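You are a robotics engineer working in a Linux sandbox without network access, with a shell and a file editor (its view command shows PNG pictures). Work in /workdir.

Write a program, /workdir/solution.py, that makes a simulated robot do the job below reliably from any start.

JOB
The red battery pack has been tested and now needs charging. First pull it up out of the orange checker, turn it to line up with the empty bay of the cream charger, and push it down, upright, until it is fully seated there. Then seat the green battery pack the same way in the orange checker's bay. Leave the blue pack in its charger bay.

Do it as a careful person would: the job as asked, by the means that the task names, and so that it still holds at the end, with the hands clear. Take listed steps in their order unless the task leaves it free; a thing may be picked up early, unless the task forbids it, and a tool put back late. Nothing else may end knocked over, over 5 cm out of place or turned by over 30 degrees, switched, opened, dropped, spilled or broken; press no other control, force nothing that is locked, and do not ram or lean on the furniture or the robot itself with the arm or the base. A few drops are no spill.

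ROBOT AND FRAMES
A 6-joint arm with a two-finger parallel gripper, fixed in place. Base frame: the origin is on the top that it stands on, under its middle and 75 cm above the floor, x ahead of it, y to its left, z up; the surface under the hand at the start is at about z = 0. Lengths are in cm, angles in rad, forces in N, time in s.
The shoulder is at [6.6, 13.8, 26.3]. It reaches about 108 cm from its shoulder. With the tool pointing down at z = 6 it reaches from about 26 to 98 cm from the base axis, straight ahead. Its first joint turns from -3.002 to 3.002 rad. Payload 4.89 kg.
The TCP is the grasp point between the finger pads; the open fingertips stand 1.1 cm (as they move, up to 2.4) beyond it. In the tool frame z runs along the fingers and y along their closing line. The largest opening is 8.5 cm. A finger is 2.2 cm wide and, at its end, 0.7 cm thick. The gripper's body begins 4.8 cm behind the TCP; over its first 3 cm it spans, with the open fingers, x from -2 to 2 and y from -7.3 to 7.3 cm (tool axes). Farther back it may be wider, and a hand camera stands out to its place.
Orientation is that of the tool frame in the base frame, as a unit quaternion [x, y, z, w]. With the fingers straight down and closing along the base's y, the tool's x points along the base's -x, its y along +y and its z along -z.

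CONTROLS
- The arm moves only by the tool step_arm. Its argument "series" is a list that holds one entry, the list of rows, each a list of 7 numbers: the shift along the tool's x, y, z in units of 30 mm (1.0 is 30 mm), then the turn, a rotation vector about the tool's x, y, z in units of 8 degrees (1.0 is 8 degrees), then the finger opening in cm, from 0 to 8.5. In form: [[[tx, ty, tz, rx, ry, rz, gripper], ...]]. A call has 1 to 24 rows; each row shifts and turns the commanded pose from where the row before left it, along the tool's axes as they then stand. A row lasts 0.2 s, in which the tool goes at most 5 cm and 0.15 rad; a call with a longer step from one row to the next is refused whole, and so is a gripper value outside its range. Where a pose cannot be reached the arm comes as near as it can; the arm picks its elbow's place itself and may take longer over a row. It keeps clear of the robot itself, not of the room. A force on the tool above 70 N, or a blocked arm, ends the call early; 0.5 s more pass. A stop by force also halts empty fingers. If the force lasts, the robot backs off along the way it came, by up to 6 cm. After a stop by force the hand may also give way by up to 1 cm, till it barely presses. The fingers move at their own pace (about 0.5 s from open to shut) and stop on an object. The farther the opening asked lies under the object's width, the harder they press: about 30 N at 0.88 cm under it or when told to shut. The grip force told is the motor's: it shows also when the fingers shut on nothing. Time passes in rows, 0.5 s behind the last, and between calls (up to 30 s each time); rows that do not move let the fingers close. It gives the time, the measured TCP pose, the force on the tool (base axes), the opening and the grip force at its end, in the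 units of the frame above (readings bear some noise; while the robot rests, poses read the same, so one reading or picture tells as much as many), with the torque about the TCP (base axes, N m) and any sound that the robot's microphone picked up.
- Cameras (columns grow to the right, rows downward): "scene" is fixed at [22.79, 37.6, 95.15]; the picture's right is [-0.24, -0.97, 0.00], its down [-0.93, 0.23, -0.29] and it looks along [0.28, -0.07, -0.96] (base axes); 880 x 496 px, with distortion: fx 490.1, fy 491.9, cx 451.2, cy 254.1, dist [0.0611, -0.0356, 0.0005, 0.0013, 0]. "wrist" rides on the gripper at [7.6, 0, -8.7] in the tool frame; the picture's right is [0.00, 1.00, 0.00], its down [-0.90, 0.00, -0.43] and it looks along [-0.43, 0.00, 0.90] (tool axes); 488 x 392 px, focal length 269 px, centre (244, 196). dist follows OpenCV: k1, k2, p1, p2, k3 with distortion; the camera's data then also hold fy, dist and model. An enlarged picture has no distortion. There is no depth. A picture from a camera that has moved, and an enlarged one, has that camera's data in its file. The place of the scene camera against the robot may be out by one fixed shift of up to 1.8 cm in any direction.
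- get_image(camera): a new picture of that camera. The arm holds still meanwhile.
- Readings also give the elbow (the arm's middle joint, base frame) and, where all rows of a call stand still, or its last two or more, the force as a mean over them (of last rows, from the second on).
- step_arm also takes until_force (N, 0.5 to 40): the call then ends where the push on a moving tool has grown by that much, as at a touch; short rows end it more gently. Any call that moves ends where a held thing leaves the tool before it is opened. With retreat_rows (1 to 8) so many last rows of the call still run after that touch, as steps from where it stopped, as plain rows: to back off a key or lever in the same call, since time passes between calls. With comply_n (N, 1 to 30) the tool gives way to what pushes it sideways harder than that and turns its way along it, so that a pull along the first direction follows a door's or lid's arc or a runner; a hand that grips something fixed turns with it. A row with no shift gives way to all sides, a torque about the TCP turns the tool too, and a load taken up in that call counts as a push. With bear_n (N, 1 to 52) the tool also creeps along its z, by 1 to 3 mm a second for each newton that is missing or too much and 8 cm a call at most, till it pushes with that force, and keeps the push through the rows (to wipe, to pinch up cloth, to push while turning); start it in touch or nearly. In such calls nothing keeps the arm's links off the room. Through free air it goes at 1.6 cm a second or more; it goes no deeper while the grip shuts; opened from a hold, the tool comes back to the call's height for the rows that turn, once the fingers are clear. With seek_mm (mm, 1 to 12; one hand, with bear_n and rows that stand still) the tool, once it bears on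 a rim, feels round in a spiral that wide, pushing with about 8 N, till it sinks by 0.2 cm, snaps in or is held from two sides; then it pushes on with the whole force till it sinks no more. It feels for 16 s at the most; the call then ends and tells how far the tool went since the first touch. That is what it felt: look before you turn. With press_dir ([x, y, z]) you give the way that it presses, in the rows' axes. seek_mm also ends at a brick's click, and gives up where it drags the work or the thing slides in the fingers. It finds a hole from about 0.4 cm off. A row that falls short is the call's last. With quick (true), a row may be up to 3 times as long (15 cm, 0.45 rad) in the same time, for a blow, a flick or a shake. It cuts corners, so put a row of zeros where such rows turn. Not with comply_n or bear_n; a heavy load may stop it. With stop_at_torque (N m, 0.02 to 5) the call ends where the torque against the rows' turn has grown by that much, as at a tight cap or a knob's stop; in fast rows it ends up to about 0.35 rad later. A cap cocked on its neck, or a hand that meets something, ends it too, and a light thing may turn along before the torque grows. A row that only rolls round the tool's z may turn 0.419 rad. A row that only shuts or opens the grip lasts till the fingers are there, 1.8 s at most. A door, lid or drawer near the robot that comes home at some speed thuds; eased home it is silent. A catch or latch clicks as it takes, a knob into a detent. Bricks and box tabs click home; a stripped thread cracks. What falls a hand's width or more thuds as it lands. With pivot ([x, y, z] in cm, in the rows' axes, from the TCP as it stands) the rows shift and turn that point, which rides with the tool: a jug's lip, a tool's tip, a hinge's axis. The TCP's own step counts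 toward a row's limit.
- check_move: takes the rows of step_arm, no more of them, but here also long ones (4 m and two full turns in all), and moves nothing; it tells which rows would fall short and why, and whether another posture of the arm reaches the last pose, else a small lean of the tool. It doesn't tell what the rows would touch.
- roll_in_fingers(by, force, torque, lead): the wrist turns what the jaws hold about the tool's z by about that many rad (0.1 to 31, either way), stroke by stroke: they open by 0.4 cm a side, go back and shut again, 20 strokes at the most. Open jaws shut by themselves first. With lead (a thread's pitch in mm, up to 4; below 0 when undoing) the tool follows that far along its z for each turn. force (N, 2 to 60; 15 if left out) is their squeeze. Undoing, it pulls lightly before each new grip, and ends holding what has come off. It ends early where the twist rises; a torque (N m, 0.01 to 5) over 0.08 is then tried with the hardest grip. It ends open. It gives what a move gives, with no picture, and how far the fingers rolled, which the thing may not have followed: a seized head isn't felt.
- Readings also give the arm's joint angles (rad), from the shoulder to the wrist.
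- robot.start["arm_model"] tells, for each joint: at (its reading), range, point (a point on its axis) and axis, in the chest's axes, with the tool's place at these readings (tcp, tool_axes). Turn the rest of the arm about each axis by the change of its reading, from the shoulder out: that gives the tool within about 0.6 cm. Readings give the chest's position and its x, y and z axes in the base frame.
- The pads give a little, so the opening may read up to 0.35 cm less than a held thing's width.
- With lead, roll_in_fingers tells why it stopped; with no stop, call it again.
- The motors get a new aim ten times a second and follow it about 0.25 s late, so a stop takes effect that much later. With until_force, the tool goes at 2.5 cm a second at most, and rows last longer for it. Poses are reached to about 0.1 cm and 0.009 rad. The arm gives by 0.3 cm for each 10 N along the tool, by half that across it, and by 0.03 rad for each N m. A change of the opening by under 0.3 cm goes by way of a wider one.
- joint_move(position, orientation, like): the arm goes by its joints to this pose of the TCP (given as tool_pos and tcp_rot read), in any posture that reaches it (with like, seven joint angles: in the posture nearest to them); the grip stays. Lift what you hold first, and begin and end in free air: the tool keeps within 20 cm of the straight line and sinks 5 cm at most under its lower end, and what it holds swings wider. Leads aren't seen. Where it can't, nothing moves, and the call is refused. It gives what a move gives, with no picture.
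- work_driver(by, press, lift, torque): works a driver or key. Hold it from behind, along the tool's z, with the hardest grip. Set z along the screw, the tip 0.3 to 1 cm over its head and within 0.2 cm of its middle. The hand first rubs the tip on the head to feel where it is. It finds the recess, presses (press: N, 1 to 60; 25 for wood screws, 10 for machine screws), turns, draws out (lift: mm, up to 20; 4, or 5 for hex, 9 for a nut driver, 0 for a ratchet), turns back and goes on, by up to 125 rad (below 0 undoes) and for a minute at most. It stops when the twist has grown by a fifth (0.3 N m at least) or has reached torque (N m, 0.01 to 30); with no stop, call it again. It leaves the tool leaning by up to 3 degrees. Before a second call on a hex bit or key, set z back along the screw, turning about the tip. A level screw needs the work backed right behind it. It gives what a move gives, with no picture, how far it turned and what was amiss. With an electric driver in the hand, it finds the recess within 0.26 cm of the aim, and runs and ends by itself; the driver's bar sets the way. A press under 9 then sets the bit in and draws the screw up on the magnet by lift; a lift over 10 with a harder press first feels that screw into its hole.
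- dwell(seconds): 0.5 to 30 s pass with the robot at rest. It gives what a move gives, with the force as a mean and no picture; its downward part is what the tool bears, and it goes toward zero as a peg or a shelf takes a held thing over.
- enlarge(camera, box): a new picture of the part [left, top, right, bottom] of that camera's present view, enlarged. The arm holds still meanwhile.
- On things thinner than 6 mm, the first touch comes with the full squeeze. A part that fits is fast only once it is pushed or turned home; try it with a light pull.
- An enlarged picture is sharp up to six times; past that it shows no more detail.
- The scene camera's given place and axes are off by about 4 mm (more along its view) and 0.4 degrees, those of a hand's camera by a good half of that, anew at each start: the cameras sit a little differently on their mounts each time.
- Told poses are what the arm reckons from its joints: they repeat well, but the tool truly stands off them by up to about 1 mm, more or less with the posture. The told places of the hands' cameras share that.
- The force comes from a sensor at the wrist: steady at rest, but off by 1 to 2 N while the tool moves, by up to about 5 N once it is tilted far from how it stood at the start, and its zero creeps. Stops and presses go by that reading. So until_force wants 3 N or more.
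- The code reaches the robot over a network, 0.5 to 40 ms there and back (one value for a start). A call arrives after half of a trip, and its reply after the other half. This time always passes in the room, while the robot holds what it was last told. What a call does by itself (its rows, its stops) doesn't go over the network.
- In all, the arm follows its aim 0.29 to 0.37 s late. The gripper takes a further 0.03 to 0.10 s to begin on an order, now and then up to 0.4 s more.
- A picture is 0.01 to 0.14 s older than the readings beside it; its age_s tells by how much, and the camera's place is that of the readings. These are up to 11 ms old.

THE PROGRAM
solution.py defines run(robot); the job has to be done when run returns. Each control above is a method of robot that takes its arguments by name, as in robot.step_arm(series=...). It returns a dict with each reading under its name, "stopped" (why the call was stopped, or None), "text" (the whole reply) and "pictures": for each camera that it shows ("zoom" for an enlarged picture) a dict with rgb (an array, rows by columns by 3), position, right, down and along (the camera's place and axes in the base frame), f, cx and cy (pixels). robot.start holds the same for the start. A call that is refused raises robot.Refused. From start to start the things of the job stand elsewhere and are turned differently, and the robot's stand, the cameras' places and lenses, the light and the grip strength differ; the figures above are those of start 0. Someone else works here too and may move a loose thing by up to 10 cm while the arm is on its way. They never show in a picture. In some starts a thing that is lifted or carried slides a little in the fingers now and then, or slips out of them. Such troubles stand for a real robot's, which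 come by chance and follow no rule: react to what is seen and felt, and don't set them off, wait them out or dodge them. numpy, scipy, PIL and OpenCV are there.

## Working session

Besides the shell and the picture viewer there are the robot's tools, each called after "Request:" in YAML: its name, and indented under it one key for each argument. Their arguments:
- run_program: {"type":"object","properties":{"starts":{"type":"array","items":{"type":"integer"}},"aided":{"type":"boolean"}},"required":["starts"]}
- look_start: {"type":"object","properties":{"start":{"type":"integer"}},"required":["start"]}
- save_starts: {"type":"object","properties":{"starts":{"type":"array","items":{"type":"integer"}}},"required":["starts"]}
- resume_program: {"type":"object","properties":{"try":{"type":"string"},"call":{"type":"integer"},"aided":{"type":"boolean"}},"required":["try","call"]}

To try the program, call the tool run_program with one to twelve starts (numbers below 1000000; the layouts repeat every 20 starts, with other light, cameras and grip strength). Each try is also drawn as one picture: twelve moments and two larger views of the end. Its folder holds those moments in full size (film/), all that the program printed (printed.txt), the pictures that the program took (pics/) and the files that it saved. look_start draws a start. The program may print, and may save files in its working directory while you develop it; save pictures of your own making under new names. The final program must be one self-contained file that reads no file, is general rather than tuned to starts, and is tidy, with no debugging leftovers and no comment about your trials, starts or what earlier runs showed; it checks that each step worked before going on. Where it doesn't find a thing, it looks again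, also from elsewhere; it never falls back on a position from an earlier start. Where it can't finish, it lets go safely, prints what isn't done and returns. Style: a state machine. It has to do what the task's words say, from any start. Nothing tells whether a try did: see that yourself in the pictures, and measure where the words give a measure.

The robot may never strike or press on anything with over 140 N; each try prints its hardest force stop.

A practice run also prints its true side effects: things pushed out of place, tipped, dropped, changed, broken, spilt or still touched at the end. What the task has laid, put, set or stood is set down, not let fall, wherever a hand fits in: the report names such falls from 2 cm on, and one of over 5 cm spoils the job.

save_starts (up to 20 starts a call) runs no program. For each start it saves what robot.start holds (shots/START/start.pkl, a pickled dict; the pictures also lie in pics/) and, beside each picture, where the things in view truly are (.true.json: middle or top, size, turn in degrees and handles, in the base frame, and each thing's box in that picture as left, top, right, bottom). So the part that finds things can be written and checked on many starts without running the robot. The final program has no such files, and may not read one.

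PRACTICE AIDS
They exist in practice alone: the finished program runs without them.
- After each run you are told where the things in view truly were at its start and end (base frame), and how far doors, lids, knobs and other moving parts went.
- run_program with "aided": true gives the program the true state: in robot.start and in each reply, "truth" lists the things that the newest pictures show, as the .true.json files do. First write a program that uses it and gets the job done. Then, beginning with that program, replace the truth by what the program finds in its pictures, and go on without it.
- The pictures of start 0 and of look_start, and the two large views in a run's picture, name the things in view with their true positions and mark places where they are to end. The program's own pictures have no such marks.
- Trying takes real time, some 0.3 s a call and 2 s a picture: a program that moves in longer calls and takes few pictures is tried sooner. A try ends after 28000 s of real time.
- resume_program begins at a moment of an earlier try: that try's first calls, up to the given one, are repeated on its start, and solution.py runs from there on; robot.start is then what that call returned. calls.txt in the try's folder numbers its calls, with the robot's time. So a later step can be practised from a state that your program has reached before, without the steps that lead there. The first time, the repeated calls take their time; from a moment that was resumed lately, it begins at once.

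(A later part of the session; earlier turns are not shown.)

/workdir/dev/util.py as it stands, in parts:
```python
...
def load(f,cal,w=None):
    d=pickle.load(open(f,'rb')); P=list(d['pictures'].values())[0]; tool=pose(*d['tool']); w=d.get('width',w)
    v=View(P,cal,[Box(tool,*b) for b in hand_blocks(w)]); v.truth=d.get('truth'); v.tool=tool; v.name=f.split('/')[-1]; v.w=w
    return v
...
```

```bash
cd /workdir && sed -n 1,420p dev/parts/5_job.py
```

```text
# ------------------------------------------------------------------------------------------------
# The state machine
# ------------------------------------------------------------------------------------------------

SURVEY_HEIGHT, INSPECT_HEIGHT, INSPECT_BACK = 27.0, 15.0, 6.0
# Where to look from for a pack: ahead of and beside its likely place, and the hand's bearing.
VANTAGES = ((-14, 0, 0), (0, 0, 90), (-28, 0, 90), (-28, 0, -90), (0, 0, -90), (5, -15, 0),
            (5, 15, 0))
# The share of its edges that has to be seen to believe in the pose of a device, of a resting pack,
# of a held pack that is as it was, and of one that has slipped.
DEVICE_SUPPORT, PACK_SUPPORT, HOLD_SUPPORT, SLIP_SUPPORT = 0.65, 0.5, 0.25, 0.65
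LEAST_HOLD = 2.0  # how far a pack should reach in between the pads to be carried off
TOUCH_FORCE, SEAT_FORCE, PULL_FORCE = 5.0, 10.0, 25.0
SEAT_TOLERANCE = 0.9
SEAT_OFFSETS = ((0, 0), (0, 0), (0.25, 0), (-0.25, 0), (0, 0.25), (0, -0.25), (0.5, 0), (-0.5, 0))


class State(Enum):
    FIND_DEVICES = auto()
    CALIBRATE = auto()
    MEASURE_CHARGER = auto()
    SURVEY = auto()
    FIND_PACK = auto()
    PLAN = auto()
    GRASP = auto()
    LIFT = auto()
    CARRY = auto()
    INSERT = auto()
    PRESS = auto()
    CHECK_SEAT = auto()
    PUT_ASIDE = auto()
    SET_DOWN = auto()
    RECOVER = auto()
    FINAL_CHECK = auto()
    DONE = auto()


MOST_VISITS = {State.FIND_DEVICES: 4, State.PLAN: 50, State.CHECK_SEAT: 8, State.PUT_ASIDE: 6,
               State.FINAL_CHECK: 3}
MOST_VISITS_OTHERWISE = 200


class Job:
    """Each state is the method of its name; it checks its own result and gives the next state."""

    def __init__(self, robot):
        self.robot, self.arm = robot, Arm(robot)
        self.kinematics = Kinematics(robot.start)
        self.bench = Bench(self.kinematics)
        self.targets = {"red": self.bench.charger, "green": self.bench.checker}
        self.to_seat = list(self.targets)
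        self.visits = Counter()
        self.course = None  # the plan that is being carried out
        self.in_hand = None  # the held pack's pose in the tool frame
        self.misses = 0  # how often the held pack has failed to go into its bay

    def run(self):
        state = State.FIND_DEVICES
        try:
            while state is not State.DONE:
                self.visits[state] += 1
                if self.visits[state] > MOST_VISITS.get(state, MOST_VISITS_OTHERWISE):
                    raise Stuck(f"too many tries at {state.name}")
                state = getattr(self, state.name.lower())()
            print("Done: the red pack is seated in the charger and the green pack in the checker.")
        except (Stuck, self.robot.Refused) as reason:
            self.give_up(reason)

    @property
    def colour(self):
        return self.to_seat[0]

    @property
    def held_pack(self):
        return self.arm.tool @ self.in_hand

    def seat_of(self, colour):
        return self.targets[colour].seat(self.targets[colour].free_bay)

    # Moving

    def over(self, point, height, bearing, back=0.0):
        """A tool pose over a point, drawn back to the camera's side and kept near the work area."""
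        heading = self.kinematics.azimuth(point) + bearing * DEG
        point = point - back * turn(heading * Z) @ X
        outside = self.bench.beyond_area(point)[0]
        position = point[:2] - unit(outside) * max(np.linalg.norm(outside) - 7, 0)
        return self.kinematics.pointing_down([*position, height], heading)

    def travel(self, goal):
        """Take the empty hand to a pose over the things; True if it got there."""
        for _ in range(2):
            path = None if goal is None else self.bench.route(self.arm.tool, goal, self.arm.opening)
            if path is None:
                return False
            if self.arm.follow(path, TRAVEL_SPEED):
                return True
        return False

    def rise(self):
        tool = self.arm.tool
        if tool[2, 3] < HOVER_HEIGHT - 0.3:
            self.arm.follow([at_height(tool, HOVER_HEIGHT)], CARRY_SPEED)

    def move_pack(self, goals, speed, until_force=None):
        return self.arm.follow([goal @ inverse(self.in_hand) for goal in goals], speed, until_force)

    def let_go(self):
        """Open just as wide as there is room for, draw the hand up and then open it fully."""
        opening = self.course.grasp.opening
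        if self.arm.opening == 0:
            opening = max(opening, self.arm.width + 0.8)
        self.arm.set_opening(opening)
        if self.arm.width < self.arm.opening - 0.4:
            self.arm.set_opening(opening)
        self.in_hand = None
        self.rise()
        self.arm.set_opening(FULL_OPENING)

    def release(self):
        self.bench.packs[self.colour] = self.held_pack
        self.let_go()

    # Sensing

    def is_holding(self):
        return abs(self.arm.width - self.course.grasp.width) < 0.5

    def hold_depth(self):
        return tip_reach(self.arm.width) - apply(self.in_hand, PACK_CORNERS)[:, 2].min()

    def check_hold(self, side_play=0.05):
        """Measure how the pack sits in the fingers; False if it is gone or can't be made out."""
        if not self.is_holding():
            return False
        pack = self.held_pack
        corners = apply(pack, PACK_CORNERS)
        view = self.arm.look_closely(np.vstack([corners, corners - 3 * Z]))
        pads = self.arm.tool @ pose((tip_reach(self.arm.width) - PAD_DEPTH) * Z)
        seen, support = fit_held_pack(view, self.colour, pack, pads, side_play,
                                      self.bench.boxes(self.colour))
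        has_slipped = distance(seen, pack) > 0.5 or twist(seen, pack) > 0.1
        if support < (SLIP_SUPPORT if has_slipped else HOLD_SUPPORT):
            return False
        self.in_hand = inverse(self.arm.tool) @ seen
        return True

    def overview(self):
        """A whole wrist picture. Devices that it shows to have been moved are followed."""
        view = self.arm.look()
        self.bench.overviews.append(view)
        for device in self.bench.devices:
            self.follow_device(device, view, self.bench.pack_boxes(), least_move=0.6)
        return view

    def follow_device(self, device, view, others, least_move=0.0):
        """Seek a device round its last place in a wide view; True if it was found."""
        frame, support = fit_device([view], device, device.frame, others)
        if support < 0.8:
            rough = match_device(view, device, device.frame[:3, 3], 14)
            frame, support = fit_device([view], device, rough, others)
        edges = device.edges(apply(inverse(frame), view.eye))
        found = support >= 0.8 and view.shows(apply(frame, edges[:, 0]), others).mean() > 0.5
        if found and distance(frame, device.frame) + 5 * twist(frame, device.frame) > least_move:
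            self.bench.move_device(device, frame)
        return found

    def look_at_device(self, device):
        hx, hy = device.half
        corners = list(product((-hx, hx), (-hy, hy), (0, RIM_HEIGHT)))
        return self.arm.look_closely(apply(device.frame, corners))

    def track_device(self, device):
        """Measure a device's pose closely from where the hand is; True if that worked."""
        others = self.bench.pack_boxes()
        if self.in_hand is not None:
            others = self.bench.pack_boxes(self.colour) + [pack_box(self.held_pack)]
        frame, support = fit_device([self.look_at_device(device)], device, device.frame, others)
        if support < DEVICE_SUPPORT:
            return self.follow_device(device, self.arm.look(), others)
        self.bench.move_device(device, frame)
        return True

    def track_pack(self, colour, expected, leeway):
        """Measure a resting pack from where the hand is; False unless it is about as expected."""
        view = self.arm.look_closely(apply(expected, PACK_CORNERS))
        pack, support = fit_pack([view], colour, [expected], ON_BENCH, self.bench.boxes(colour))
        has_moved = distance(pack, expected) > leeway or twist(pack, expected) > 0.2
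        if support < PACK_SUPPORT or has_moved:
            return False
        self.bench.packs[colour] = pack
        return True

    def sightings(self, view, colour, centre, radius, least_score=0.0):
        """Rough poses of what may be that pack, round a point and near the work area."""
        def wanted(point):
            return np.linalg.norm((point - centre)[:2]) < radius and self.bench.overhang(point) < 32

        found = spot_packs(view, colour, self.bench.boxes(colour), wanted)
        return [pack for pack, score in found if score > least_score]

    def search(self, colour):
        """Yield places where the pack may be: its last one, then those seen from elsewhere."""
        centre = self.bench.checker.frame[:3, 3]
        if colour in self.bench.packs:
            centre = self.bench.packs.pop(colour)[:3, 3]
            yield centre
        outward = turn(self.kinematics.azimuth(centre) * Z)
        for radius, least_score in ((48, 2 * LEAST_PACK_AREA), (80, 0.0)):
            for ahead, aside, bearing in VANTAGES:
                point = centre + outward @ [ahead, aside, 0]
                if self.travel(self.over(point, SURVEY_HEIGHT, bearing)):
                    seen = self.sightings(self.overview(), colour, centre, radius, least_score)
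                    yield from sorted((pack[:3, 3] for pack in seen[:2]),
                                      key=lambda place: np.linalg.norm(place - centre))
            seen = self.sightings(self.arm.look("scene"), colour, centre, radius, least_score)
            yield from (pack[:3, 3] for pack in seen)

    def inspect(self, colour, place):
        """Look at a place from two sides; the pose of the pack if it is at or near that place."""
        eyes, views, rough = [], [], []

        def worth(tool):
            view = self.arm.view_from(tool)
            around = place + np.array(list(product((-3, 0, 3), (-3, 0, 3), (0, 2))))
            in_sight = view.shows(around, self.bench.boxes(colour)).mean()
            apart = min((angle_between(view.eye - place, eye - place) for eye in eyes), default=0)
            return in_sight + 4 * min(apart, 0.7) - 0.1 * twist(tool, self.arm.tool)

        for _ in range(4):
            tools = [self.over(place, INSPECT_HEIGHT, bearing, INSPECT_BACK)
                     for bearing in range(-150, 151, 30)]
            if not self.travel(max((t for t in tools if t is not None), key=worth, default=None)):
                return None
            overview = self.overview()
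            eyes.append(overview.eye)
            seen = self.sightings(overview, colour, place, 15)
            if not seen:
                if len(eyes) > len(views) + 1:
                    return None
                continue
            if np.linalg.norm((seen[0][:3, 3] - place)[:2]) > 5:
                eyes, views, rough = eyes[-1:], [], []
            place = seen[0][:3, 3]
            views.append(self.arm.look_closely(place + 4.5 * np.vstack([np.eye(3), -np.eye(3)])))
            rough.append(seen[0])
            if len(views) > 1:
                pack, support = fit_loose_pack(views, colour, rough, self.bench.boxes(colour))
                if support > PACK_SUPPORT + 0.15 * (len(views) == 2):
                    return pack
        return None

    def locate(self, colour):
        """Search for a pack and measure its pose; True if it was found."""
        tried = []
        for place in self.search(colour):
            if sum(np.linalg.norm((place - old)[:2]) < 4 for old in tried) < 2:
                tried.append(place)
                pack = self.inspect(colour, place)
                if pack is not None:
                    self.bench.packs[colour] = settled(pack)
                    return True
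        return False

    # States

    def find_devices(self):
        """Find both devices with the scene camera, swinging the arm out of its way if need be."""
        home, shoulder = self.arm.tool, pose(self.kinematics.shoulder)
        swings = (0, 25) if self.visits[State.FIND_DEVICES] == 1 else (25, 0)
        missing = [self.bench.checker, self.bench.charger]
        for angle in swings + (50,):
            aside = shoulder @ pose(rotation=turn(angle * DEG * Z)) @ inverse(shoulder) @ home
            if distance(aside, self.arm.tool) > 1 and not self.travel(aside):
                continue
            view = self.arm.look("scene")
            for device in list(missing):
                rough = match_device(view, device, shoulder[:3, 3], 105)
                frame, support = fit_device([view], device, rough)
                if support > DEVICE_SUPPORT:
                    device.frame = frame
                    missing.remove(device)
            if not missing:
                return State.CALIBRATE
        raise Stuck(f"the {missing[0].name} was not found")

    def calibrate(self):
        """Look at the checker from three sides, to learn both its pose and the wrist camera's."""
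        checker, calibration = self.bench.checker, self.arm.calibrations["wrist"]
        if not self.travel(self.over(checker.frame[:3, 3], SURVEY_HEIGHT, -90)):
            return State.FIND_DEVICES
        view = self.arm.look()
        wood, points = view.from_above(checker.frame[:3, 3], 14, 0.0, 0.5)
        gains = calibration.gains * BENCH_RGB / np.median(wood[view.shows(points)], axis=0)
        calibration.gains = gains / gains.mean()
        self.bench.packs["red"] = checker.seat(0)
        if not self.track_device(checker):
            return State.FIND_DEVICES
        views = [self.look_at_device(checker) for bearing in (-90, 0, 90)
                 if self.travel(self.over(checker.frame[:3, 3], HOVER_HEIGHT, bearing))]
        frame, support = fit_device(views, checker, checker.frame, self.bench.pack_boxes(),
                                    calibration)
        if len(views) < 2 or support < 0.8:
            calibration.mount = pose()
            return State.FIND_DEVICES
        self.bench.move_device(checker, frame)
        return State.MEASURE_CHARGER

    def measure_charger(self):
        """Measure the charger from near by and see which of its bays holds the blue pack."""
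        charger = self.bench.charger
        for bearing in (0, -60, 60):
            vantage = self.over(charger.frame[:3, 3], INSPECT_HEIGHT, bearing, INSPECT_BACK / 2)
            if not (self.travel(vantage) and self.track_device(charger)):
                continue
            view, seats = self.overview(), [charger.seat(bay) for bay in (0, 1)]
            patch = PackPatch(view, "blue", between(*seats, 0.5)[:3, 3], 9, charger.boxes(), 100)
            blue = score_poses([patch], seats)
            if np.ptp(blue) > 3 * LEAST_PACK_AREA:
                charger.free_bay = int(blue.argmin())
                self.bench.packs["blue"] = seats[blue.argmax()]
                return State.SURVEY
        return State.FIND_DEVICES

    def survey(self):
        """Find the pack that waits for its turn, so that the hand and its load keep clear of it."""
        for colour in self.to_seat[1:]:
            self.locate(colour)
        return State.FIND_PACK

    def find_pack(self):
        if not self.locate(self.colour):
            raise Stuck(f"the {self.colour} pack was not found")
        return State.PLAN

    def plan(self):
        self.course = self.bench.plan(self.colour, self.seat_of(self.colour))
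        if self.course is None:
            raise Stuck(f"the hand can't get at the {self.colour} pack where it is")
        return State.GRASP

    def grasp(self):
        """Come down round the pack, seeing before and after that it is in place, and grip it."""
        grasp, packs, colour = self.course.grasp, self.bench.packs, self.colour
        self.arm.opening = grasp.opening
        if self.travel(hovering(packs[colour] @ grasp.tool)):
            if not self.track_pack(colour, packs[colour], leeway=1.0):
                return State.RECOVER
            tool = packs[colour] @ grasp.tool
            if self.arm.follow([hovering(tool), tool], FEEL_SPEED, TOUCH_FORCE):
                if not self.track_pack(colour, packs[colour], leeway=0.6):
                    return State.RECOVER
                self.arm.set_opening(0)
                if self.is_holding():
                    self.in_hand = squared_by_pads(inverse(self.arm.tool) @ packs[colour])
                    self.misses = 0
                    in_seat = is_in_seat(self.held_pack, self.seat_of(colour))
                    return State.PRESS if in_seat else State.LIFT
        self.bench.failed_grasps.append((packs[colour] @ grasp.tool, grasp.opening))
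        return State.RECOVER

    def lift(self):
        """Pull the pack straight up till it clears the bays; take it afresh if it stays behind."""
        source = self.bench.packs[self.colour]
        snagged = not self.move_pack([at_carry_height(self.held_pack)], FEEL_SPEED, PULL_FORCE)
        if not self.check_hold():
            return State.RECOVER
        if distance(self.held_pack, source) < 2 and (snagged or self.hold_depth() < LEAST_HOLD):
            self.course = Plan(self.course.grasp, at_height(self.held_pack, source[2, 3]), False)
            return State.SET_DOWN
        return State.LIFT if hangs_low(self.held_pack) else State.CARRY

    def carry(self):
        """Take the pack one leg on toward its goal, turning it on the way, and check the hold."""
        goal = self.seat_of(self.colour) if self.course.into_bay else self.course.goal
        start, goal = self.arm.tool, at_carry_height(goal)
        leg = self.bench.next_leg(self.colour, start, self.in_hand, goal, self.course)
        if leg is None:
            return State.PUT_ASIDE
        self.arm.follow(leg, CARRY_SPEED)
        tipped = angle_between(start[2, :3], self.arm.tool[2, :3]) > 0.3
        if not self.check_hold(side_play=0.5 if tipped else 0.05):
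            return State.RECOVER
        pack = self.held_pack
        if distance(at_height(pack, goal[2, 3]), goal) < 0.7 and twist(pack, goal) < 0.15:
            return State.INSERT if self.course.into_bay else State.SET_DOWN
        return State.LIFT if hangs_low(pack) else State.CARRY

    def insert(self):
        """Line the pack up over the bay, as both are seen now, and lower it till it touches."""
        if self.misses >= len(SEAT_OFFSETS):
            return State.PUT_ASIDE
        offset, device = pose([*SEAT_OFFSETS[self.misses], 0]), self.targets[self.colour]
        self.misses += 1
        if not self.track_device(device):
            self.move_pack([shifted(self.held_pack, 4 * Z)], CARRY_SPEED)
            self.track_device(device)
            return State.CARRY
        seat = self.seat_of(self.colour) @ offset
        above = at_height(seat, self.held_pack[2, 3])
        if distance(self.held_pack, above) > 1.3:
            return State.LIFT
        self.move_pack([above, shifted(seat, -1.4 * Z)], CREEP_SPEED, TOUCH_FORCE)
        if not self.check_hold():
            return State.RECOVER
        return State.PRESS if self.held_pack[2, 3] < seat[2, 3] + SEAT_TOLERANCE else State.LIFT

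    def press(self):
        """Push down in small steps till the bay's floor pushes back firmly, then let go."""
        unloaded = min(self.arm.force[2], 1.0)
        for _ in range(6):
            self.arm.follow([shifted(self.arm.tool, -0.55 * Z)], CREEP_SPEED)
            if not self.is_holding():
                return State.RECOVER
            if self.arm.force[2] - unloaded > SEAT_FORCE:
                self.release()
                return State.CHECK_SEAT
        return State.RECOVER
```

```bash
cd /workdir && sed -n 420,500p dev/parts/5_job.py; cat dev/x_drop2.py; cat dev/build.sh; ls dev
```

```text
    def check_seat(self):
        """Measure from two sides that the pack stands upright on the floor of its bay."""
        pack = self.inspect(self.colour, self.seat_of(self.colour)[:3, 3])
        seat = self.seat_of(self.colour)
        if pack is not None and is_in_seat(pack, seat) and pack[2, 3] < seat[2, 3] + 0.3:
            self.bench.packs[self.to_seat.pop(0)] = seat
        return State.FIND_PACK if self.to_seat else State.FINAL_CHECK

    def put_aside(self):
        """Change course to the nearest bare place, to take the pack afresh from there."""
        pack, grasp = self.held_pack, replace(self.course.grasp, tool=inverse(self.in_hand))
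        goals = rest_poses(self.bench.free_spots(pack[:3, 3], self.colour), UPRIGHT + LYING)
        goal = self.bench.resting_place(self.colour, pack, grasp, goals)
        if goal is None:
            self.course = Plan(grasp, shifted(pack, -lowest_point(pack) * Z), False)
            return State.SET_DOWN
        self.course = Plan(grasp, goal, False)
        return State.CARRY

    def set_down(self):
        """Lower the pack till something bears it, and let go."""
        goal = self.course.goal
        self.move_pack([at_height(goal, self.held_pack[2, 3]), shifted(goal, -1.5 * Z)],
                       CREEP_SPEED, TOUCH_FORCE)
        self.release()
        return State.FIND_PACK

    def recover(self):
        """After a lost or missed pack: set down what the fingers still pinch, and look anew."""
        packs, lost = self.bench.packs, self.in_hand is not None
        if lost:
            print(f"The {self.colour} pack has slipped; taking it afresh.")
            packs[self.colour] = at_height(self.held_pack, PACK_HALF[2])
            if self.arm.width > 0.5:
                drop = lowest_point(self.held_pack) + 1.0
                self.move_pack([shifted(self.held_pack, -drop * Z)], CREEP_SPEED, TOUCH_FORCE)
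        self.let_go()
        if lost and any(distance(packs[self.colour], packs[other]) < 16
                        for other in self.to_seat[1:] if other in packs):
            return State.SURVEY
        return State.FIND_PACK

    def final_check(self):
        """See that both packs are still in their bays, and leave the hand well clear of them."""
        for colour, device in self.targets.items():
            for bearing in (0, -60, 60):
                bay = self.seat_of(colour)[:3, 3]
                vantage = self.over(bay, INSPECT_HEIGHT, bearing, INSPECT_BACK)
                if (self.travel(vantage) and self.track_device(device)
                        and self.track_pack(colour, self.seat_of(colour), leeway=0.7)):
                    break
            else:
                self.to_seat.append(colour)
        if self.to_seat:
            return State.FIND_PACK
        self.travel(self.over(self.bench.checker.frame[:3, 3], SURVEY_HEIGHT, 0))
        return State.DONE

    def give_up(self, reason):
        """Set down whatever is held, draw the hand back and say what isn't done."""
        try:
            state = State.PUT_ASIDE
            for _ in range(10):
                if self.in_hand is not None:
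                    state = getattr(self, state.name.lower())()
            if self.in_hand is not None:
                self.recover()
            self.rise()
        except self.robot.Refused as refusal:
            print(f"The hand could not be drawn back: {refusal}")
        undone = [f"the {colour} pack is not seated in the {self.targets[colour].name}"
                  for colour in self.to_seat]
        print(f"Not done ({reason}): {'; '.join(undone) or 'the last check is missing'}.")


def run(robot):
    Job(robot).run()

# practice: let go of the red pack once beside the checker's bay, and spoil the believed device poses
_carry = Job.carry; _survey = Job.survey; _check = Job.check_seat; _dropped = set()
def _rng(self, k): return np.random.default_rng(int(abs(sum(self.robot.start['pictures']['scene']['position'])) * 1000) + k)
def _spoil(self, dev, k):
    r = _rng(self, k); a = self.kinematics.azimuth(dev.frame[:3, 3]) + np.pi + r.uniform(-1.6, 1.6); d = r.uniform(4, 10)
    print('SPOIL', dev.name, d, a)
    self.bench.move_device(dev, shifted(dev.frame, d * np.array([np.cos(a), np.sin(a), 0])))
def _drop_carry(self):
    rng = _rng(self, 1)
    if self.colour == 'red' and not _dropped:
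        _dropped.add('red'); bay = self.bench.checker.seat(0)
        d = rng.uniform(1.2, 5.0)
        self.move_pack([self.held_pack @ pose([d, -0.25 * d, 0], turn(-0.07 * d * Z))], CARRY_SPEED)
        print('DROP', self.colour, (inverse(bay) @ self.held_pack)[:3, 3])
        self.arm.set_opening(3.2); self.arm.step(np.zeros((2, 6)))
        return State.RECOVER if not setattr(self, 'in_hand', None) else None
    if self.course.into_bay and self.colour + 'x' not in _dropped:
        _dropped.add(self.colour + 'x'); _spoil(self, self.targets[self.colour], len(_dropped))
    return _carry(self)
Job.carry = _drop_carry
cd /workdir; cat dev/parts/*.py > dev/sol.py
case "$1" in
 dev) cat dev/sol.py dev/harness.py $2 > solution.py;;
 final) cp dev/sol.py solution.py;;
esac
python3 -c "import sys; sys.path.insert(0,'dev'); import sol"
a.png
b.png
b.sh
base.py
brief.py
build.sh
col.py
collect.py
e2.py
e3.py
e4.py
e5.py
e_tidy.py
edit.py
harness.py
m0.png
m1.png
m2.png
m3.png
m4.png
mont.py
ortho.py
parts
parts_v010
show.py
sol.py
t1.py
t_dims.py
t_hand.py
t_held.py
t_low.py
t_plan.py
t_scene.py
t_wrist.py
tab.py
util.py
x_drop.py
x_drop2.py
x_nudge.py
x_probe.py
```

```bash
cd /workdir && cat dev/parts/2_vision.py
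```

```text
# ------------------------------------------------------------------------------------------------
# Seeing
# ------------------------------------------------------------------------------------------------

# How far a pose may be off along and about x, y and z; zero holds it fixed in that way.
ON_BENCH = np.array([3.0, 3.0, 0.0, 0.0, 0.0, 1.0])
ANY_WAY = np.array([3.0, 3.0, 3.0, 1.0, 1.0, 1.0])
MOUNT_PLAY = np.array([0.3, 0.3, 0.4, 0.006, 0.006, 0.006])
EDGE_NOISE = 0.1
LEAST_PACK_AREA = 1.0
ABSENT_SCORE = -2.5  # a pack that shows only its grey head still scores more than this


@dataclass
class Calibration:
    """What has been learnt about a camera: where it sits against its told pose, and its cast."""

    mount: np.ndarray = field(default_factory=pose)
    gains: np.ndarray = field(default_factory=lambda: np.ones(3))


def ramp(value, zero, one):
    return np.clip((value - zero) / (one - zero), 0, 1)


class View:
    """A picture as from a pinhole camera, with the boxes of the hand that stand in its way."""

    def __init__(self, picture, calibration, hand=()):
        self.f, self.centre = picture["f"], np.array([picture["cx"], picture["cy"]]) - 0.5
        self.raw = np.ascontiguousarray(picture["rgb"])
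        if picture.get("dist") is not None:
            ideal = np.array([[self.f, 0, self.centre[0]], [0, self.f, self.centre[1]], [0, 0, 1]])
            lens = ideal.copy()
            lens[1, 1] = picture.get("fy", self.f)
            self.raw = cv2.undistort(self.raw, lens, np.array(picture["dist"], float), None, ideal)
        self.rgb = (self.raw * calibration.gains).astype(np.float32)
        self.size = np.array(self.rgb.shape[1::-1])
        axes = np.column_stack([picture["right"], picture["down"], picture["along"]])
        self.told = pose(picture["position"], turn(rotvec_of(axes)))
        self.calibration, self.hand = calibration, list(hand)

    @property
    def camera(self):
        return self.told @ self.calibration.mount

    @property
    def eye(self):
        return self.camera[:3, 3]

    def project(self, points):
        local = apply(inverse(self.camera), points)
        return self.centre + self.f * local[..., :2] / np.maximum(local[..., 2:], 0.1)

    def rays(self, pixels):
        flat = (np.asarray(pixels) - self.centre) / self.f
        local = np.concatenate([flat, np.ones_like(flat[..., :1])], axis=-1)
        return local / np.linalg.norm(local, axis=-1, keepdims=True) @ self.camera[:3, :3].T

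    def at_level(self, pixel, height):
        ray = self.rays(pixel)
        return self.eye + ray * (height - self.eye[2]) / min(ray[2], -0.05)

    def free_depth(self, rays, boxes):
        depths = [box.depth(self.eye, rays) for box in self.hand + list(boxes)]
        return np.min(depths, axis=0) if depths else np.full(rays.shape[:-1], np.inf)

    def shows(self, points, boxes=()):
        pixels, offsets = self.project(points), points - self.eye
        ranges = np.linalg.norm(offsets, axis=-1)
        in_picture = ((pixels > 3) & (pixels < self.size - 4)).all(-1)
        return in_picture & (self.free_depth(offsets / ranges[..., None], boxes) > ranges - 0.4)

    def colours_at(self, pixels):
        pixels = pixels.astype(np.float32)
        return cv2.remap(self.rgb, pixels[..., 0], pixels[..., 1], cv2.INTER_LINEAR,
                         borderMode=cv2.BORDER_REPLICATE)

    def from_above(self, centre, radius, height, cell):
        """The picture laid onto a level plane: its colours and the points that they belong to."""
        steps = np.arange(-radius, radius, cell)
        x, y = np.meshgrid(centre[0] + steps, centre[1] + steps)
        points = np.stack([x, y, np.full_like(x, height)], axis=-1)
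        return self.colours_at(self.project(points)), points

    def likeness(self, colour):
        """Maps of how like that pack's sleeve each pixel is (0 to 1), how warm and how light."""
        r, g, b = np.moveaxis(np.log(cv2.GaussianBlur(self.rgb, (0, 0), 1.0) + 12), -1, 0)
        light = (r + g + b) / 3
        sleeve = {
            "red": lambda: (ramp((r - g) - 1.5 * np.maximum(g - b, 0), 0.16, 0.3)
                            * ramp((g - b) - 0.2 * (r - g), 0.14, 0.04)),
            "green": lambda: (ramp(2 * g - r - b - 0.05 * ramp(light, 3.7, 4.3), 0.02, 0.12)
                              * ramp(r - g, 0.14, 0.04) * ramp(light - 2 * (g - r), 4.7, 4.5)),
            "blue": lambda: ramp(b - r, 0.25, 0.4),
        }[colour]()
        return sleeve, r - b, light


def find_edges(view, edges, frame, reach):
    """Seek each edge sample up to reach (cm) across its direction.

    Gives the pixels found, the directions searched along and how marked each find is (0 to 1).
    """
    points = apply(frame, edges[:, 0])
    pixels = view.project(points)
    along, inward = (view.project(points + 0.01 * edges[:, k] @ frame[:3, :3].T) - pixels
                     for k in (1, 2))
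    along /= np.linalg.norm(along, axis=1, keepdims=True) + 1e-12
    across = along[:, ::-1] * [-1, 1]
    across *= np.where((across * inward).sum(1, keepdims=True) < 0, -1, 1)

    span = max(reach * view.f / np.linalg.norm(frame[:3, 3] - view.eye), 2.0)
    offsets = np.arange(-span - 2, span + 2.01, 0.5)
    lines = pixels[:, None] + offsets[None, :, None] * across[:, None]
    profiles = np.mean([view.colours_at(lines + s * along[:, None]) for s in range(-2, 3)], axis=0)
    slopes = 2 * gaussian_filter1d(profiles, 2.0, axis=1, order=1, mode="nearest")
    contrast = edges[:, 3]
    strength = np.where(contrast.any(1, keepdims=True), np.einsum("nkc,nc->nk", slopes, contrast),
                        np.linalg.norm(slopes, axis=2) / 2)
    before, here, after = strength[:, :-2], strength[:, 1:-1], strength[:, 2:]
    peaks = np.where((here > before) & (here >= after), np.maximum(here, 0), 0)
    best = np.arange(len(edges)), (peaks * np.exp(-(offsets[1:-1] / span) ** 2)).argmax(1)
    bend = np.minimum(before[best] - 2 * here[best] + after[best], -1e-6)
    offset = offsets[1:-1][best[1]] + np.clip((before[best] - after[best]) / bend / 4, -0.5, 0.5)
    return pixels + offset[:, None] * across, across, ramp(peaks[best], 0.7, 2.0)


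def fit_edges(views, edges_from, guess, play, boxes_at, pivot=None, calibration=None,
              reaches=(0.7, 0.4, 0.2, 0.12, 0.12)):
    """Move a model till its edges lie on those in the views; with a calibration, its mount too.

    The model moves within its play along the axes of the pivot and about them. Gives its pose and
    the share of its visible edges that the pictures confirm.
    """
    pivot = pose(guess[:3, 3]) if pivot is None else pivot
    play, values = np.r_[play, MOUNT_PLAY if calibration else np.zeros(6)], np.zeros(12)
    if calibration:
        values[6:] = np.r_[calibration.mount[:3, 3], rotvec_of(calibration.mount[:3, :3])]
    free = np.flatnonzero(play)

    def placed(trial):
        if calibration:
            calibration.mount = pose(trial[6:9], turn(trial[9:]))
        return pivot @ pose(trial[:3], turn(trial[3:6])) @ inverse(pivot) @ guess

    def misses(trial):
        frame = placed(trial)
        return np.concatenate([((view.project(apply(frame, points)) - pixels) * across).sum(1)
                               for view, points, pixels, across, _ in finds]) * pixel_size

    for reach in reaches:
        frame, finds = placed(values), []
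        for view in views:
            edges = edges_from(apply(inverse(frame), view.eye))
            edges = edges[view.shows(apply(frame, edges[:, 0]), boxes_at(frame))]
            if len(edges) >= 15:
                finds.append((view, edges[:, 0], *find_edges(view, edges, frame, reach)))
        if not finds:
            return frame, 0.0
        marked = np.concatenate([find[-1] for find in finds])
        pixel_size = np.concatenate([np.full(len(points), distance(frame, view.camera) / view.f)
                                     for view, points, *_ in finds])
        for _ in range(4):
            miss = misses(values)
            slopes = np.array([misses(values + 1e-4 * np.eye(12)[k]) - miss for k in free]) / 1e-4
            weighted = slopes * marked / (1 + (4 * miss / reach) ** 2) / EDGE_NOISE ** 2
            prior = 1 / play[free] ** 2
            values[free] -= np.linalg.solve(weighted @ slopes.T + np.diag(prior),
                                            weighted @ miss + prior * values[free])
    confirmed = (marked > 0.3) & (np.abs(misses(values)) < 0.04 + 0.8 * pixel_size)
    return placed(values), confirmed.mean()


def fit_device(views, device, guess, others=(), calibration=None):
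    """A device's pose and its support, from a guess that may be a good centimetre off."""
    def boxes_at(frame):
        return device.boxes(frame) + list(others)

    best = (guess, 0.0)
    for offset in (0 * X, X, -X, Y, -Y):
        if best[1] < 0.95:
            fit = fit_edges(views, device.edges, guess @ pose(0.8 * offset), ON_BENCH, boxes_at)
            best = max(best, fit, key=lambda result: result[1])
    if calibration:
        return fit_edges(views, device.edges, best[0], ON_BENCH, boxes_at, calibration=calibration)
    return best


def match_device(view, device, centre, radius, cell=0.4):
    """Where, near a point, the picture is most like the device's top."""
    image, points = view.from_above(centre, radius + 10, DECK_HEIGHT, cell)
    image[~view.shows(points)] = BENCH_RGB
    image = cv2.GaussianBlur(image, (0, 0), 0.7)
    half = int((np.hypot(*device.half) + 0.5) / cell)
    x, y = np.meshgrid(*[np.arange(-half, half + 1) * cell] * 2)
    best = (None, -1.0)
    for yaw in np.arange(0, 360, 6) * DEG:
        c, s = np.cos(yaw), np.sin(yaw)
        template = cv2.GaussianBlur(device.top_view(c * x + s * y, c * y - s * x), (0, 0), 0.7)
        _, likeness, _, (column, row) = cv2.minMaxLoc(
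            cv2.matchTemplate(image, template, cv2.TM_CCOEFF_NORMED))
        if likeness > best[1]:
            best = (pose(points[row + half, column + half] * [1, 1, 0], turn(yaw * Z)), likeness)
    return best[0]


class PackPatch:
    """A grid of rays through part of a view, to judge which pack poses explain its colours."""

    SLABS = np.array([X, Y, Z, unit(X + Y), unit(X - Y)], np.float32)
    HALF = np.array([*PACK_HALF, 1.9, 1.9], np.float32)

    def __init__(self, view, colour, centre, radius, boxes, count=34):
        size = radius * view.f / np.linalg.norm(centre - view.eye)
        grid = np.stack(np.meshgrid(*[np.linspace(-size, size, count)] * 2), axis=-1).reshape(-1, 2)
        grid = grid[np.linalg.norm(grid, axis=1) <= size] @ turn(0.4 * Z)[:2, :2]
        pixels = np.rint(view.project(centre) + grid).astype(int)
        pixels = pixels[((pixels >= 0) & (pixels < view.size)).all(1)]
        sleeve, warmth, light = (m[pixels[:, 1], pixels[:, 0]] for m in view.likeness(colour))
        sleeve_light = np.percentile(np.append(light[sleeve > 0.5], 4.4), 30).clip(max=4.4)
        label = ramp(light - sleeve_light, 0.35, 0.65) * ramp(np.abs(warmth), 0.26, 0.15)
        cap = ramp(light, 5.1, 4.8) * ramp(np.abs(warmth + 0.02), 0.17, 0.07)
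        shade = ramp(light, 3.9, 3.5)
        self.eye, self.rays = view.eye, view.rays(pixels).astype(np.float32)
        self.free_depth = view.free_depth(self.rays, boxes) + 0.3
        # Grey or white counts for nothing where the hand or another known thing would explain it.
        most = np.isinf(view.free_depth(self.rays, [box for box in boxes if box.drab])) * 1.0
        self.gains = (2 * sleeve - 1 + (0.3 * cap + 0.4 * shade) * (1 - sleeve) * most,
                      np.minimum(label - 0.25 - 0.9 * sleeve, most),
                      np.minimum(0.7 * cap * (1 - sleeve) - 0.35 - 0.65 * sleeve, most))
        self.cell_area = (2 * radius / (count - 1)) ** 2
        self.solids = [box for box in boxes if box.gap(centre) < radius]

    def score(self, positions, rotations):
        """For each pose, the area (cm2) that agrees with a pack there, less that which doesn't."""
        eyes = np.einsum("ni,nij->nj", self.eye - positions, rotations).astype(np.float32)[:, None]
        rays = self.rays @ rotations.astype(np.float32)
        depth = slab_entry(eyes @ self.SLABS.T, rays @ self.SLABS.T, self.HALF)
        hit = depth < self.free_depth
        x, y, z = np.moveaxis(eyes + np.where(hit, depth, 0)[..., None] * rays, -1, 0)
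        on_sole = z < 0.01 - PACK_HALF[2]
        on_cap = ((z < SLEEVE_SPAN[0]) & ~on_sole) | (z > SLEEVE_SPAN[1])
        on_label = (y < 0) & (np.abs(x) < LABEL_RECT[1]) & (z > LABEL_RECT[2]) & (z < LABEL_RECT[3])
        gains = np.where(on_cap, self.gains[2], np.where(on_label, self.gains[1], self.gains[0]))
        # A side that is seen at a grazing angle mirrors its surroundings, and may lack its colour.
        facing = np.abs(np.where(np.abs(x) - 0.9 > np.abs(y), rays[..., 0], rays[..., 1]))
        gains = np.where(on_cap, gains, np.maximum(gains, -0.3 - 0.7 * ramp(facing, 0.3, 0.6)))
        return (gains * hit).sum(1) * self.cell_area


def score_poses(patches, frames):
    """The patches' mean score for each pose, lowered where the pack would be sunk in something."""
    frames = np.asarray(frames)
    scores = np.concatenate([
        np.mean([patch.score(part[:, :3, 3], part[:, :3, :3]) for patch in patches], axis=0)
        for part in np.array_split(frames, len(frames) // 100 + 1)])
    core = PACK_POINTS * (1 - 0.5 / PACK_HALF)
    points = core @ frames[:, :3, :3].transpose(0, 2, 1) + frames[:, None, :3, 3]
    sunk = np.any([points[..., 2] < 0] + [box.holds(points) for box in patches[0].solids], axis=0)
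    return scores - 0.7 * sunk.sum(1)


def best_poses(patches, guesses, play, keep=6):
    """Improve the best of some guessed pack poses by a shrinking random search; best first."""
    random, seeds, results = np.random.default_rng(0), [], []
    for guess in np.array(guesses)[np.argsort(-score_poses(patches, guesses))[:20 * keep]]:
        is_new = all(twist(guess, seed) > 0.5 or distance(guess, seed) > 1.5 for seed in seeds)
        if is_new and len(seeds) < keep:
            seeds.append(guess)
    for frame in seeds:
        for scale in np.geomspace(0.17, 0.025, 2 * np.count_nonzero(play)):
            changes = random.normal(size=(40, 6)) * play * scale
            changes[0] = 0
            trials = np.repeat(frame[None], len(changes), axis=0)
            trials[:, :3, 3] += changes[:, :3]
            trials[:, :3, :3] = turn(changes[:, 3:]) @ frame[:3, :3]
            scores = score_poses(patches, trials)
            frame = trials[scores.argmax()]
        results.append((frame, scores.max()))
    return sorted(results, key=lambda result: -result[1])


def colour_spots(view, colour):
    """The middles of the patches of a pack's colour that are of a size to be one, largest first."""
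    mask = (view.likeness(colour)[0] > 0.5).astype(np.uint8)
    mask = cv2.morphologyEx(mask, cv2.MORPH_OPEN, np.ones((2, 2), np.uint8))
    mask = cv2.morphologyEx(mask, cv2.MORPH_CLOSE, np.ones((5, 5), np.uint8))
    _, _, stats, middles = cv2.connectedComponentsWithStats(mask)
    spots = []
    for pixels, middle in zip(stats[1:, cv2.CC_STAT_AREA], middles[1:]):
        area = pixels * (np.linalg.norm(view.at_level(middle, 2.5) - view.eye) / view.f) ** 2
        if pixels >= 12 and 0.8 < area < 50:
            spots.append((area, middle))
    return [middle for _, middle in sorted(spots, key=lambda spot: -spot[0])]


# The ways in which a pack can rest on a level surface, and the heights of such surfaces.
UPRIGHT = [np.eye(3)]
LYING = [turn(Y * np.pi / 2) @ turn(k * Z * np.pi / 2) for k in range(4)]
UPENDED = [turn(Y * np.pi)]
LEVELS = (0, DECK_HEIGHT, RIM_HEIGHT)
YAWS = [turn(yaw * DEG * Z) for yaw in range(0, 360, 20)]
SLEEVE_MIDDLES = np.array([[0, 0, 0], [2, 0, 0.6], [-2, 0, 0.6], [0, 1.1, 0.6], [0, -1.1, 0.6]])


def spot_packs(view, colour, boxes, wanted):
    """Rough poses and scores of what looks like that pack at rest in one view, best first."""
    found = []
    for spot in [s for s in colour_spots(view, colour) if wanted(view.at_level(s, 2.5))][:5]:
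        patch = PackPatch(view, colour, view.at_level(spot, 2.5), 6.0, boxes)
        guesses = []
        for level, rest, yaw, seen in product(LEVELS, UPRIGHT + LYING, YAWS, SLEEVE_MIDDLES):
            offset = yaw @ rest @ seen
            height = level + np.abs(rest[2]) @ PACK_HALF + offset[2]
            guesses.append(pose(view.at_level(spot, height) - offset, yaw @ rest))
        found.append(best_poses([patch], guesses, ON_BENCH)[0])
    return sorted(found, key=lambda result: -result[1])


def best_fit(fits, patches):
    """Of some pack poses with their edges' support, the one that colours and edges speak for."""
    frames, supports = zip(*fits)
    scores = score_poses(patches, frames)
    merits = scores / max(scores.max(), 8 * LEAST_PACK_AREA) + 1.5 * np.array(supports)
    return fits[merits.argmax()]


def fit_pack(views, colour, guesses, play, boxes, keep=6):
    """The pack's pose from guesses near it, by colours and then by edges, and its support."""
    centre = np.mean([guess[:3, 3] for guess in guesses], axis=0)
    patches = [PackPatch(view, colour, centre, 6.0, boxes) for view in views]
    rough = best_poses(patches, guesses, play, keep)
    if rough[0][1] < ABSENT_SCORE:
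        return rough[0][0], 0.0
    patches = [PackPatch(view, colour, centre, 6.0, boxes, count=110) for view in views]
    scale = max(rough[0][1], 5 * LEAST_PACK_AREA)
    starts = [frame for frame, score in rough if score > rough[0][1] - 0.3 * scale] + guesses[-1:]
    fits = [fit_edges(views, lambda eye: pack_edges(eye, colour), frame, play, lambda _: boxes,
                      reaches=(0.35, 0.25, 0.15, 0.12)) for frame in starts]
    return best_fit(fits, patches)


def fit_held_pack(view, colour, expected, pads, side_play, boxes):
    """The pose of a held pack, which may have slid down and turned about the closing line."""
    def edges_from(eye):
        # The edges that run along the pads can't be told from the pads' own.
        edges = pack_edges(eye, colour)
        return edges[np.abs(edges[:, 1] @ expected[:3, :3].T @ closing) > 0.6]

    closing = pads[:3, 1]
    side = unit(np.cross(closing, Z))
    pivot = pose(pads[:3, 3], np.column_stack([side, closing, np.cross(side, closing)]))
    moves = np.array(list(product((-side_play, 0, side_play) if side_play > 0.2 else (0,),
                                  np.arange(-5.0, 1.1, 0.2), np.arange(-28, 29, 4) * DEG)))
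    guesses = [pivot @ pose([x, 0, z], turn(pitch * Y)) @ inverse(pivot) @ expected
               for x, z, pitch in moves]
    patches = [PackPatch(view, colour, expected[:3, 3], 5.0, boxes, count=50)]
    scores = score_poses(patches, guesses) - np.abs(moves) @ [0.3, 0.02, 1.0]
    if scores.max() < ABSENT_SCORE:
        return expected, 0.0
    only_slid = np.where(moves[:, [0, 2]].any(1), -np.inf, scores)
    fits = [fit_edges([view], edges_from, start, [side_play, 0, 1.0, 0, 0.1, 0], lambda _: boxes,
                      pivot, reaches=(0.3, 0.2, 0.12))
            for start in (expected, guesses[only_slid.argmax()], guesses[scores.argmax()])]
    return best_fit(fits, patches)


def fit_loose_pack(views, colour, rough, boxes):
    """The pose of a pack that may lie or lean in any way, from its rough pose in each view."""
    middle = crossing(views, [frame[:3, 3] for frame in rough])
    slopes = [turn(Y * slope * DEG) for slope in (-30, 0, 30)]
    guesses = [pose(middle, yaw @ slope @ rest)
               for yaw, slope, rest in product(YAWS, slopes, UPRIGHT + LYING + UPENDED)]
    return fit_pack(views, colour, guesses + rough, ANY_WAY, boxes, keep=12)


def crossing(views, points):
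    """The point nearest to the lines of sight from each view through its own guess of it."""
    rays = [unit(point - view.eye) for view, point in zip(views, points)]
    weights = [1.01 * np.eye(3) - np.outer(ray, ray) for ray in rays]
    return np.linalg.solve(sum(weights), sum(w @ point for w, point in zip(weights, points)))


def settled(pack):
    """The pose made exactly level and set on the bench or a deck, if it is nearly so."""
    up = max(np.vstack([pack[:3, :3].T, -pack[:3, :3].T]), key=lambda axis: axis[2])
    level = pose(pack[:3, 3], turn(swing(up, Z)) @ pack[:3, :3])
    for height in (0, DECK_HEIGHT):
        if angle_between(up, Z) < 5 * DEG and abs(lowest_point(level) - height) < 0.4:
            return shifted(level, (height - lowest_point(level)) * Z)
    return pack


def is_bare(view, point, boxes, radius=4.0):
    """Whether the bench round a point is plain wood; None if the view doesn't show all of it."""
    image, points = view.from_above(point, radius, 0.0, 0.25)
    disc = np.linalg.norm(points[..., :2] - point[:2], axis=-1) < radius
    if not view.shows(points[::4, ::4][disc[::4, ::4]], boxes).all():
        return None
    logs = np.log(cv2.GaussianBlur(image, (0, 0), 1.0) + 12)[disc]
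    light, warmth = logs.mean(1), logs[:, 0] - logs[:, 2]
    return bool(np.abs(light - np.median(light)).max() < 0.4 and 0.02 < np.median(warmth) < 0.4)
```

```bash
cd /workdir && ls; ls -d */013* 2>/dev/null; cat dev/harness.py; cat dev/b.sh; cat dev/util.py; cat dev/edit.py
```

```text
dev
pics
runs
shots
solution.py
start0
runs/013_start1
runs/013_start11
runs/013_start13
runs/013_start17
runs/013_start4
runs/013_start7


# ---- development harness ----
import pickle, time, traceback
np.set_printoptions(precision=2, suppress=True, linewidth=200)
_LOG = open('log.txt', 'w')
def log(*a): print(*a, file=_LOG, flush=True)
def _fmt(x):
    if isinstance(x, np.ndarray) and x.shape == (4, 4): return f"<{x[:3,3]} yaw {yaw_of(x)/DEG:.0f} tilt {tilt_of(x)/DEG:.0f}>"
    if isinstance(x, (tuple, list)): return '(' + ', '.join(_fmt(y) for y in x[:4]) + ')'
    if isinstance(x, (float, np.floating)): return f"{x:.2f}"
    if isinstance(x, Plan): return f"plan bay={x.into_bay} w={x.grasp.width} open={x.grasp.opening:.1f} slant={x.grasp.slant/DEG:.0f} at={x.grasp.tool[:3,3]} goal={_fmt(x.goal)}"
    return str(x)
class _Robot:
    def __init__(s, r): s.r = r; s.start = r.start; s.Refused = r.Refused; s.n = 0; s.truth = r.start.get('truth'); s.shown = None
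    def _t(s, r):
        if r.get('truth'):
            t = [(x['centre'], x['yaw'], x['tilt']) for x in r['truth'] if x['name'] == 'battery pack'][:2]
            if t != s.shown: log('        TRUE', t); s.shown = t
    def step_arm(s, **k):
        r = s.r.step_arm(**k); s.n += 1; s.last = r
        log('     step', s.n, len(k['series'][0]), 't', r['clock'], r['tool_pos'], 'F', r['ft_force'], 'w', r['gripper_width'], r['gripper_force'], (r['stopped'] or '')[:50], [l[:90] for l in r['text'].split('\n') if 'reach' in l or 'sound' in l or 'heard' in l] or '')
        return r
    def _p(s, r):
        s.n += 1; s._t(r); return r
    def get_image(s, **k): return s._p(s.r.get_image(**k))
    def enlarge(s, **k): return s._p(s.r.enlarge(**k))
def _trace(owner, name, dump=False):
    f = owner[name] if isinstance(owner, dict) else getattr(owner, name)
    def g(*a, **k):
        t0 = time.process_time(); r = f(*a, **k)
        log('   ', name, f'#{_R.n}', _fmt(r), f'{time.process_time()-t0:.1f}s')
        if dump: _dump(f'{_R.n:03d}_{name}.pkl', a)
        return r
    if isinstance(owner, dict): owner[name] = g
    else: setattr(owner, name, g)
def _plain(x):
    if isinstance(x, (View, Box, Calibration, Device, Bench, Kinematics)): return ('@', type(x).__name__, {k: _plain(v) for k, v in x.__dict__.items() if not (k == 'rgb' and isinstance(x, View))})
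    if isinstance(x, (list, tuple)): return type(x)(_plain(y) for y in x)
    return None if callable(x) else x
def _dump(n, a): pickle.dump(_plain(a), open(n, 'wb'))
for _n in ('fit_device', 'fit_pack', 'fit_held_pack', 'spot_packs'): _trace(globals(), _n, True)
_trace(Bench, 'plan', True)
_SEQ = []
def _state(st):
    f = getattr(Job, st.name.lower())
    def g(self):
        log(st.name); _SEQ.append(st.name[:4].lower()); return f(self)
    setattr(Job, st.name.lower(), g)
for _s in State:
    if _s is not State.DONE: _state(_s)
def run(robot):
    global _R
    _R = _Robot(robot)
    try: Job(_R).run()
    except Exception: log(traceback.format_exc()); print(traceback.format_exc()[-600:])
    print(' '.join(_SEQ[3:]))
python3 /workdir/dev/brief.py "$@" | sed -e 's/ w2.\(2\|19\|21\) / /g; s/#[0-9]*([0-9]*r) w[468]\.[5-9][0-9]* Fz[-0-9.]* //g; s/the force on the tool c\?/touch/g; s/the held thing left th.\?/LEFT/g; s/ Fz[-0-9.]*//g; s/bay=True w=2.2 open=4.8/BAY/; s/|GRASP f[^ ]*:\(0\.[7-9].\|1.00\) f[^ ]*:\(0\.[7-9].\|1.00\)/|Gok/'
import sys,pickle,json,time,os,glob; sys.path.insert(0,'/workdir/dev')
from sol import *
from mont import mont
np.set_printoptions(precision=2,suppress=True,linewidth=200)
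def load(f,cal,w=None):
    d=pickle.load(open(f,'rb')); P=list(d['pictures'].values())[0]; tool=pose(*d['tool']); w=d.get('width',w)
    v=View(P,cal,[Box(tool,*b) for b in hand_blocks(w)]); v.truth=d.get('truth'); v.tool=tool; v.name=f.split('/')[-1]; v.w=w
    return v
def draw(v,frame,edges_from,boxes=(),im=None,col=(0,255,255),k=1):
    if im is None: im=cv2.resize(np.ascontiguousarray(v.raw[:,:,::-1]),None,fx=k,fy=k,interpolation=cv2.INTER_CUBIC)
    e=edges_from(apply(inverse(frame),v.eye)); p=apply(frame,e[:,0]); p=p[v.shows(p,boxes)]
    for u in v.project(p): cv2.circle(im,tuple((((u+.5)*k-.5)*16).astype(int).tolist()),10,col,-1,cv2.LINE_AA,4)
    return im
def tpose(t): return pose(t.get('centre',t.get('top')),turn(Z*t['yaw']*DEG))
import sol as _sol
def _obj(x):
    if isinstance(x,tuple) and len(x)==3 and isinstance(x[0],str) and x[0]=='@':
        o=object.__new__(getattr(_sol,x[1])); o.__dict__.update({k:_obj(v) for k,v in x[2].items()})
        if x[1]=='View': o.rgb=(o.raw*o.calibration.gains).astype(np.float32)
        return o
    if isinstance(x,(list,tuple)): return type(x)(_obj(y) for y in x)
    return x
def args(f): return _obj(pickle.load(open(f,'rb')))
def bgr(v): return np.ascontiguousarray(np.clip(v.rgb,0,255).astype(np.uint8)[:,:,::-1])
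def like(v,c): return (np.dstack([v.likeness(c)[0]]*3)*255).astype(np.uint8)
def fmt(x): return f"<{x[:3,3]} yaw {yaw_of(x)/DEG:.0f} tilt {tilt_of(x)/DEG:.0f}>"
def sub(f,a,b,n=1):
    s=open(f).read(); assert s.count(a)>=1,(f,a)
    assert n!=1 or s.count(a)==1,(f,a,s.count(a))
    open(f,'w').write(s.replace(a,b))
G,V,A,P,J=[f'/workdir/dev/parts/{n}.py' for n in ('1_geometry','2_vision','3_arm','4_plan','5_job')]
```

```bash
cd /workdir && grep -n "meet the robot" -B12 -A12 runs/013_start11/log.txt | cut -c1-220 | head -70; python3 - <<'E'
import pickle,glob
f=sorted(glob.glob('shots/*/start.pkl'))[0]
s=pickle.load(open(f,'rb')); print(f); 
import pprint; pprint.pprint(s['arm_model']); print(s['joint angles'], s['chest position'])
E
```

```text
125-     step 72 3 t 146.8 [58.24, 34.87, 2.93] F [-0.1, 0.0, 0.5] w 4.0 33.9  
126-LIFT
127-     step 73 11 t 149.6 [58.23, 34.86, 7.74] F [0.5, 0.5, -1.1] w 4.0 33.6  
128-        TRUE [([57.9, 35.6, 5.9], 23.0, 90), ([32.6, 14.9, 3.6], 176.0, 0)]
129-    fit_held_pack #74 (<[57.89 35.63  5.93] yaw 23 tilt 90>, 0.98) 0.3s
130-CARRY
131-     step 75 14 t 153.8 [62.69, 31.03, 9.17] F [-1.4, 0.6, -1.2] w 4.0 33.9  
132-        TRUE [([63.8, 29.7, 8.3], 40.0, 1), ([32.6, 14.9, 3.6], 176.0, 0)]
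133-    fit_held_pack #76 (<[63.82 29.69  8.32] yaw 40 tilt 1>, 1.00) 0.7s
134-SET_DOWN
135-     step 77 24 t 159.5 [62.65, 31.18, 4.51] F [-1.2, 0.6, 1.3] w 4.0 34.2 stopped in row 22: the force on the tool changed b 
136-     step 78 3 t 161.0 [62.89, 31.08, 4.18] F [9.1, 0.3, -15.5] w 6.48 0.1  
137:     step 79 7 t 162.8 [63.27, 31.03, 11.48] F [17.1, 2.5, -38.9] w 6.36 0.1  ['out of reach, approached as far as the arm can: row 6 (row 6: the arm would meet the robot']
138-     step 80 3 t 163.8 [75.19, 27.22, 6.78] F [63.4, -18.6, -5.8] w 5.76 0.0 stopped in row 1: the force on the tool passed its 
139-FIND_PACK
140-        TRUE [([72.9, 29.0, 1.1], 38.0, 90), ([32.6, 14.9, 3.6], 176.0, 0)]
141-    spot_packs #81 ((<[70.9  28.76  5.8 ] yaw 74 tilt 90>, 8.07), (<[57.92 -9.24  7.4 ] yaw -114 tilt 0>, 5.91), (<[57.82 -5.01  5.2 ] yaw 175 tilt 0>, 1.84)) 1.9s
142-    spot_packs #82 ((<[70.94 28.64  5.8 ] yaw 77 tilt 90>, 8.39), (<[57.87 -9.25  7.4 ] yaw -112 tilt 0>, 5.71), (<[55.87 -7.65  5.2 ] yaw 156 tilt 0>, 1.52), (<[58.68 -4.79  5.2 ] yaw -180 tilt 0>, 1.32)) 2.5s
143-     step 83 5 t 180.3 [83.17, 28.21, 9.84] F [24.9, -7.1, 30.4] w 8.12 0.1 stopped in row 2: the arm was blocked (forearm on  
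shots/0/start.pkl
{'at': [-0.04485, -0.20822, 0.0, 2.00259, 1.79437, 1.5708, -0.04485],
 'axis': [[0.0, 0.0, 1.0],
          [0.0448, 0.999, 0.0],
          [0.0, 0.0, 0.0],
          [0.0448, 0.999, 0.0],
          [-0.0448, -0.999, 0.0],
          [-0.999, 0.0448, 0.0],
          [0.0, -0.0001, -1.0]],
 'point': [[6.0, 0.0, 0.0],
           [6.62, 13.79, 0.0],
           [6.62, 13.79, 0.0],
           [-2.75, 1.09, 41.59],
           [35.44, -0.62, 32.9],
           [36.01, 12.07, 32.9],
           [46.0, 11.62, 22.9]],
 'range': [[-2.96706, 2.96706],
           [-1.65806, 1.95477],
           [0.0, 0.0],
           [0.03491, 2.86234],
           [-1.15192, 4.76475],
           [-2.96706, 2.96706],
           [-3.05433, 3.05433]],
 'slides': [False, False, False, False, False, False, False],
 'tcp': [46.0, 11.62, 8.69],
 'tool_axes': [[-1.0, 0.0, 0.0], [0.0, 1.0, -0.0001], [0.0, -0.0001, -1.0]]}
[-0.045, -0.208, 0.0, 2.002, 1.794, 1.571, -0.045] [-0.0, -0.01, 26.3]
```

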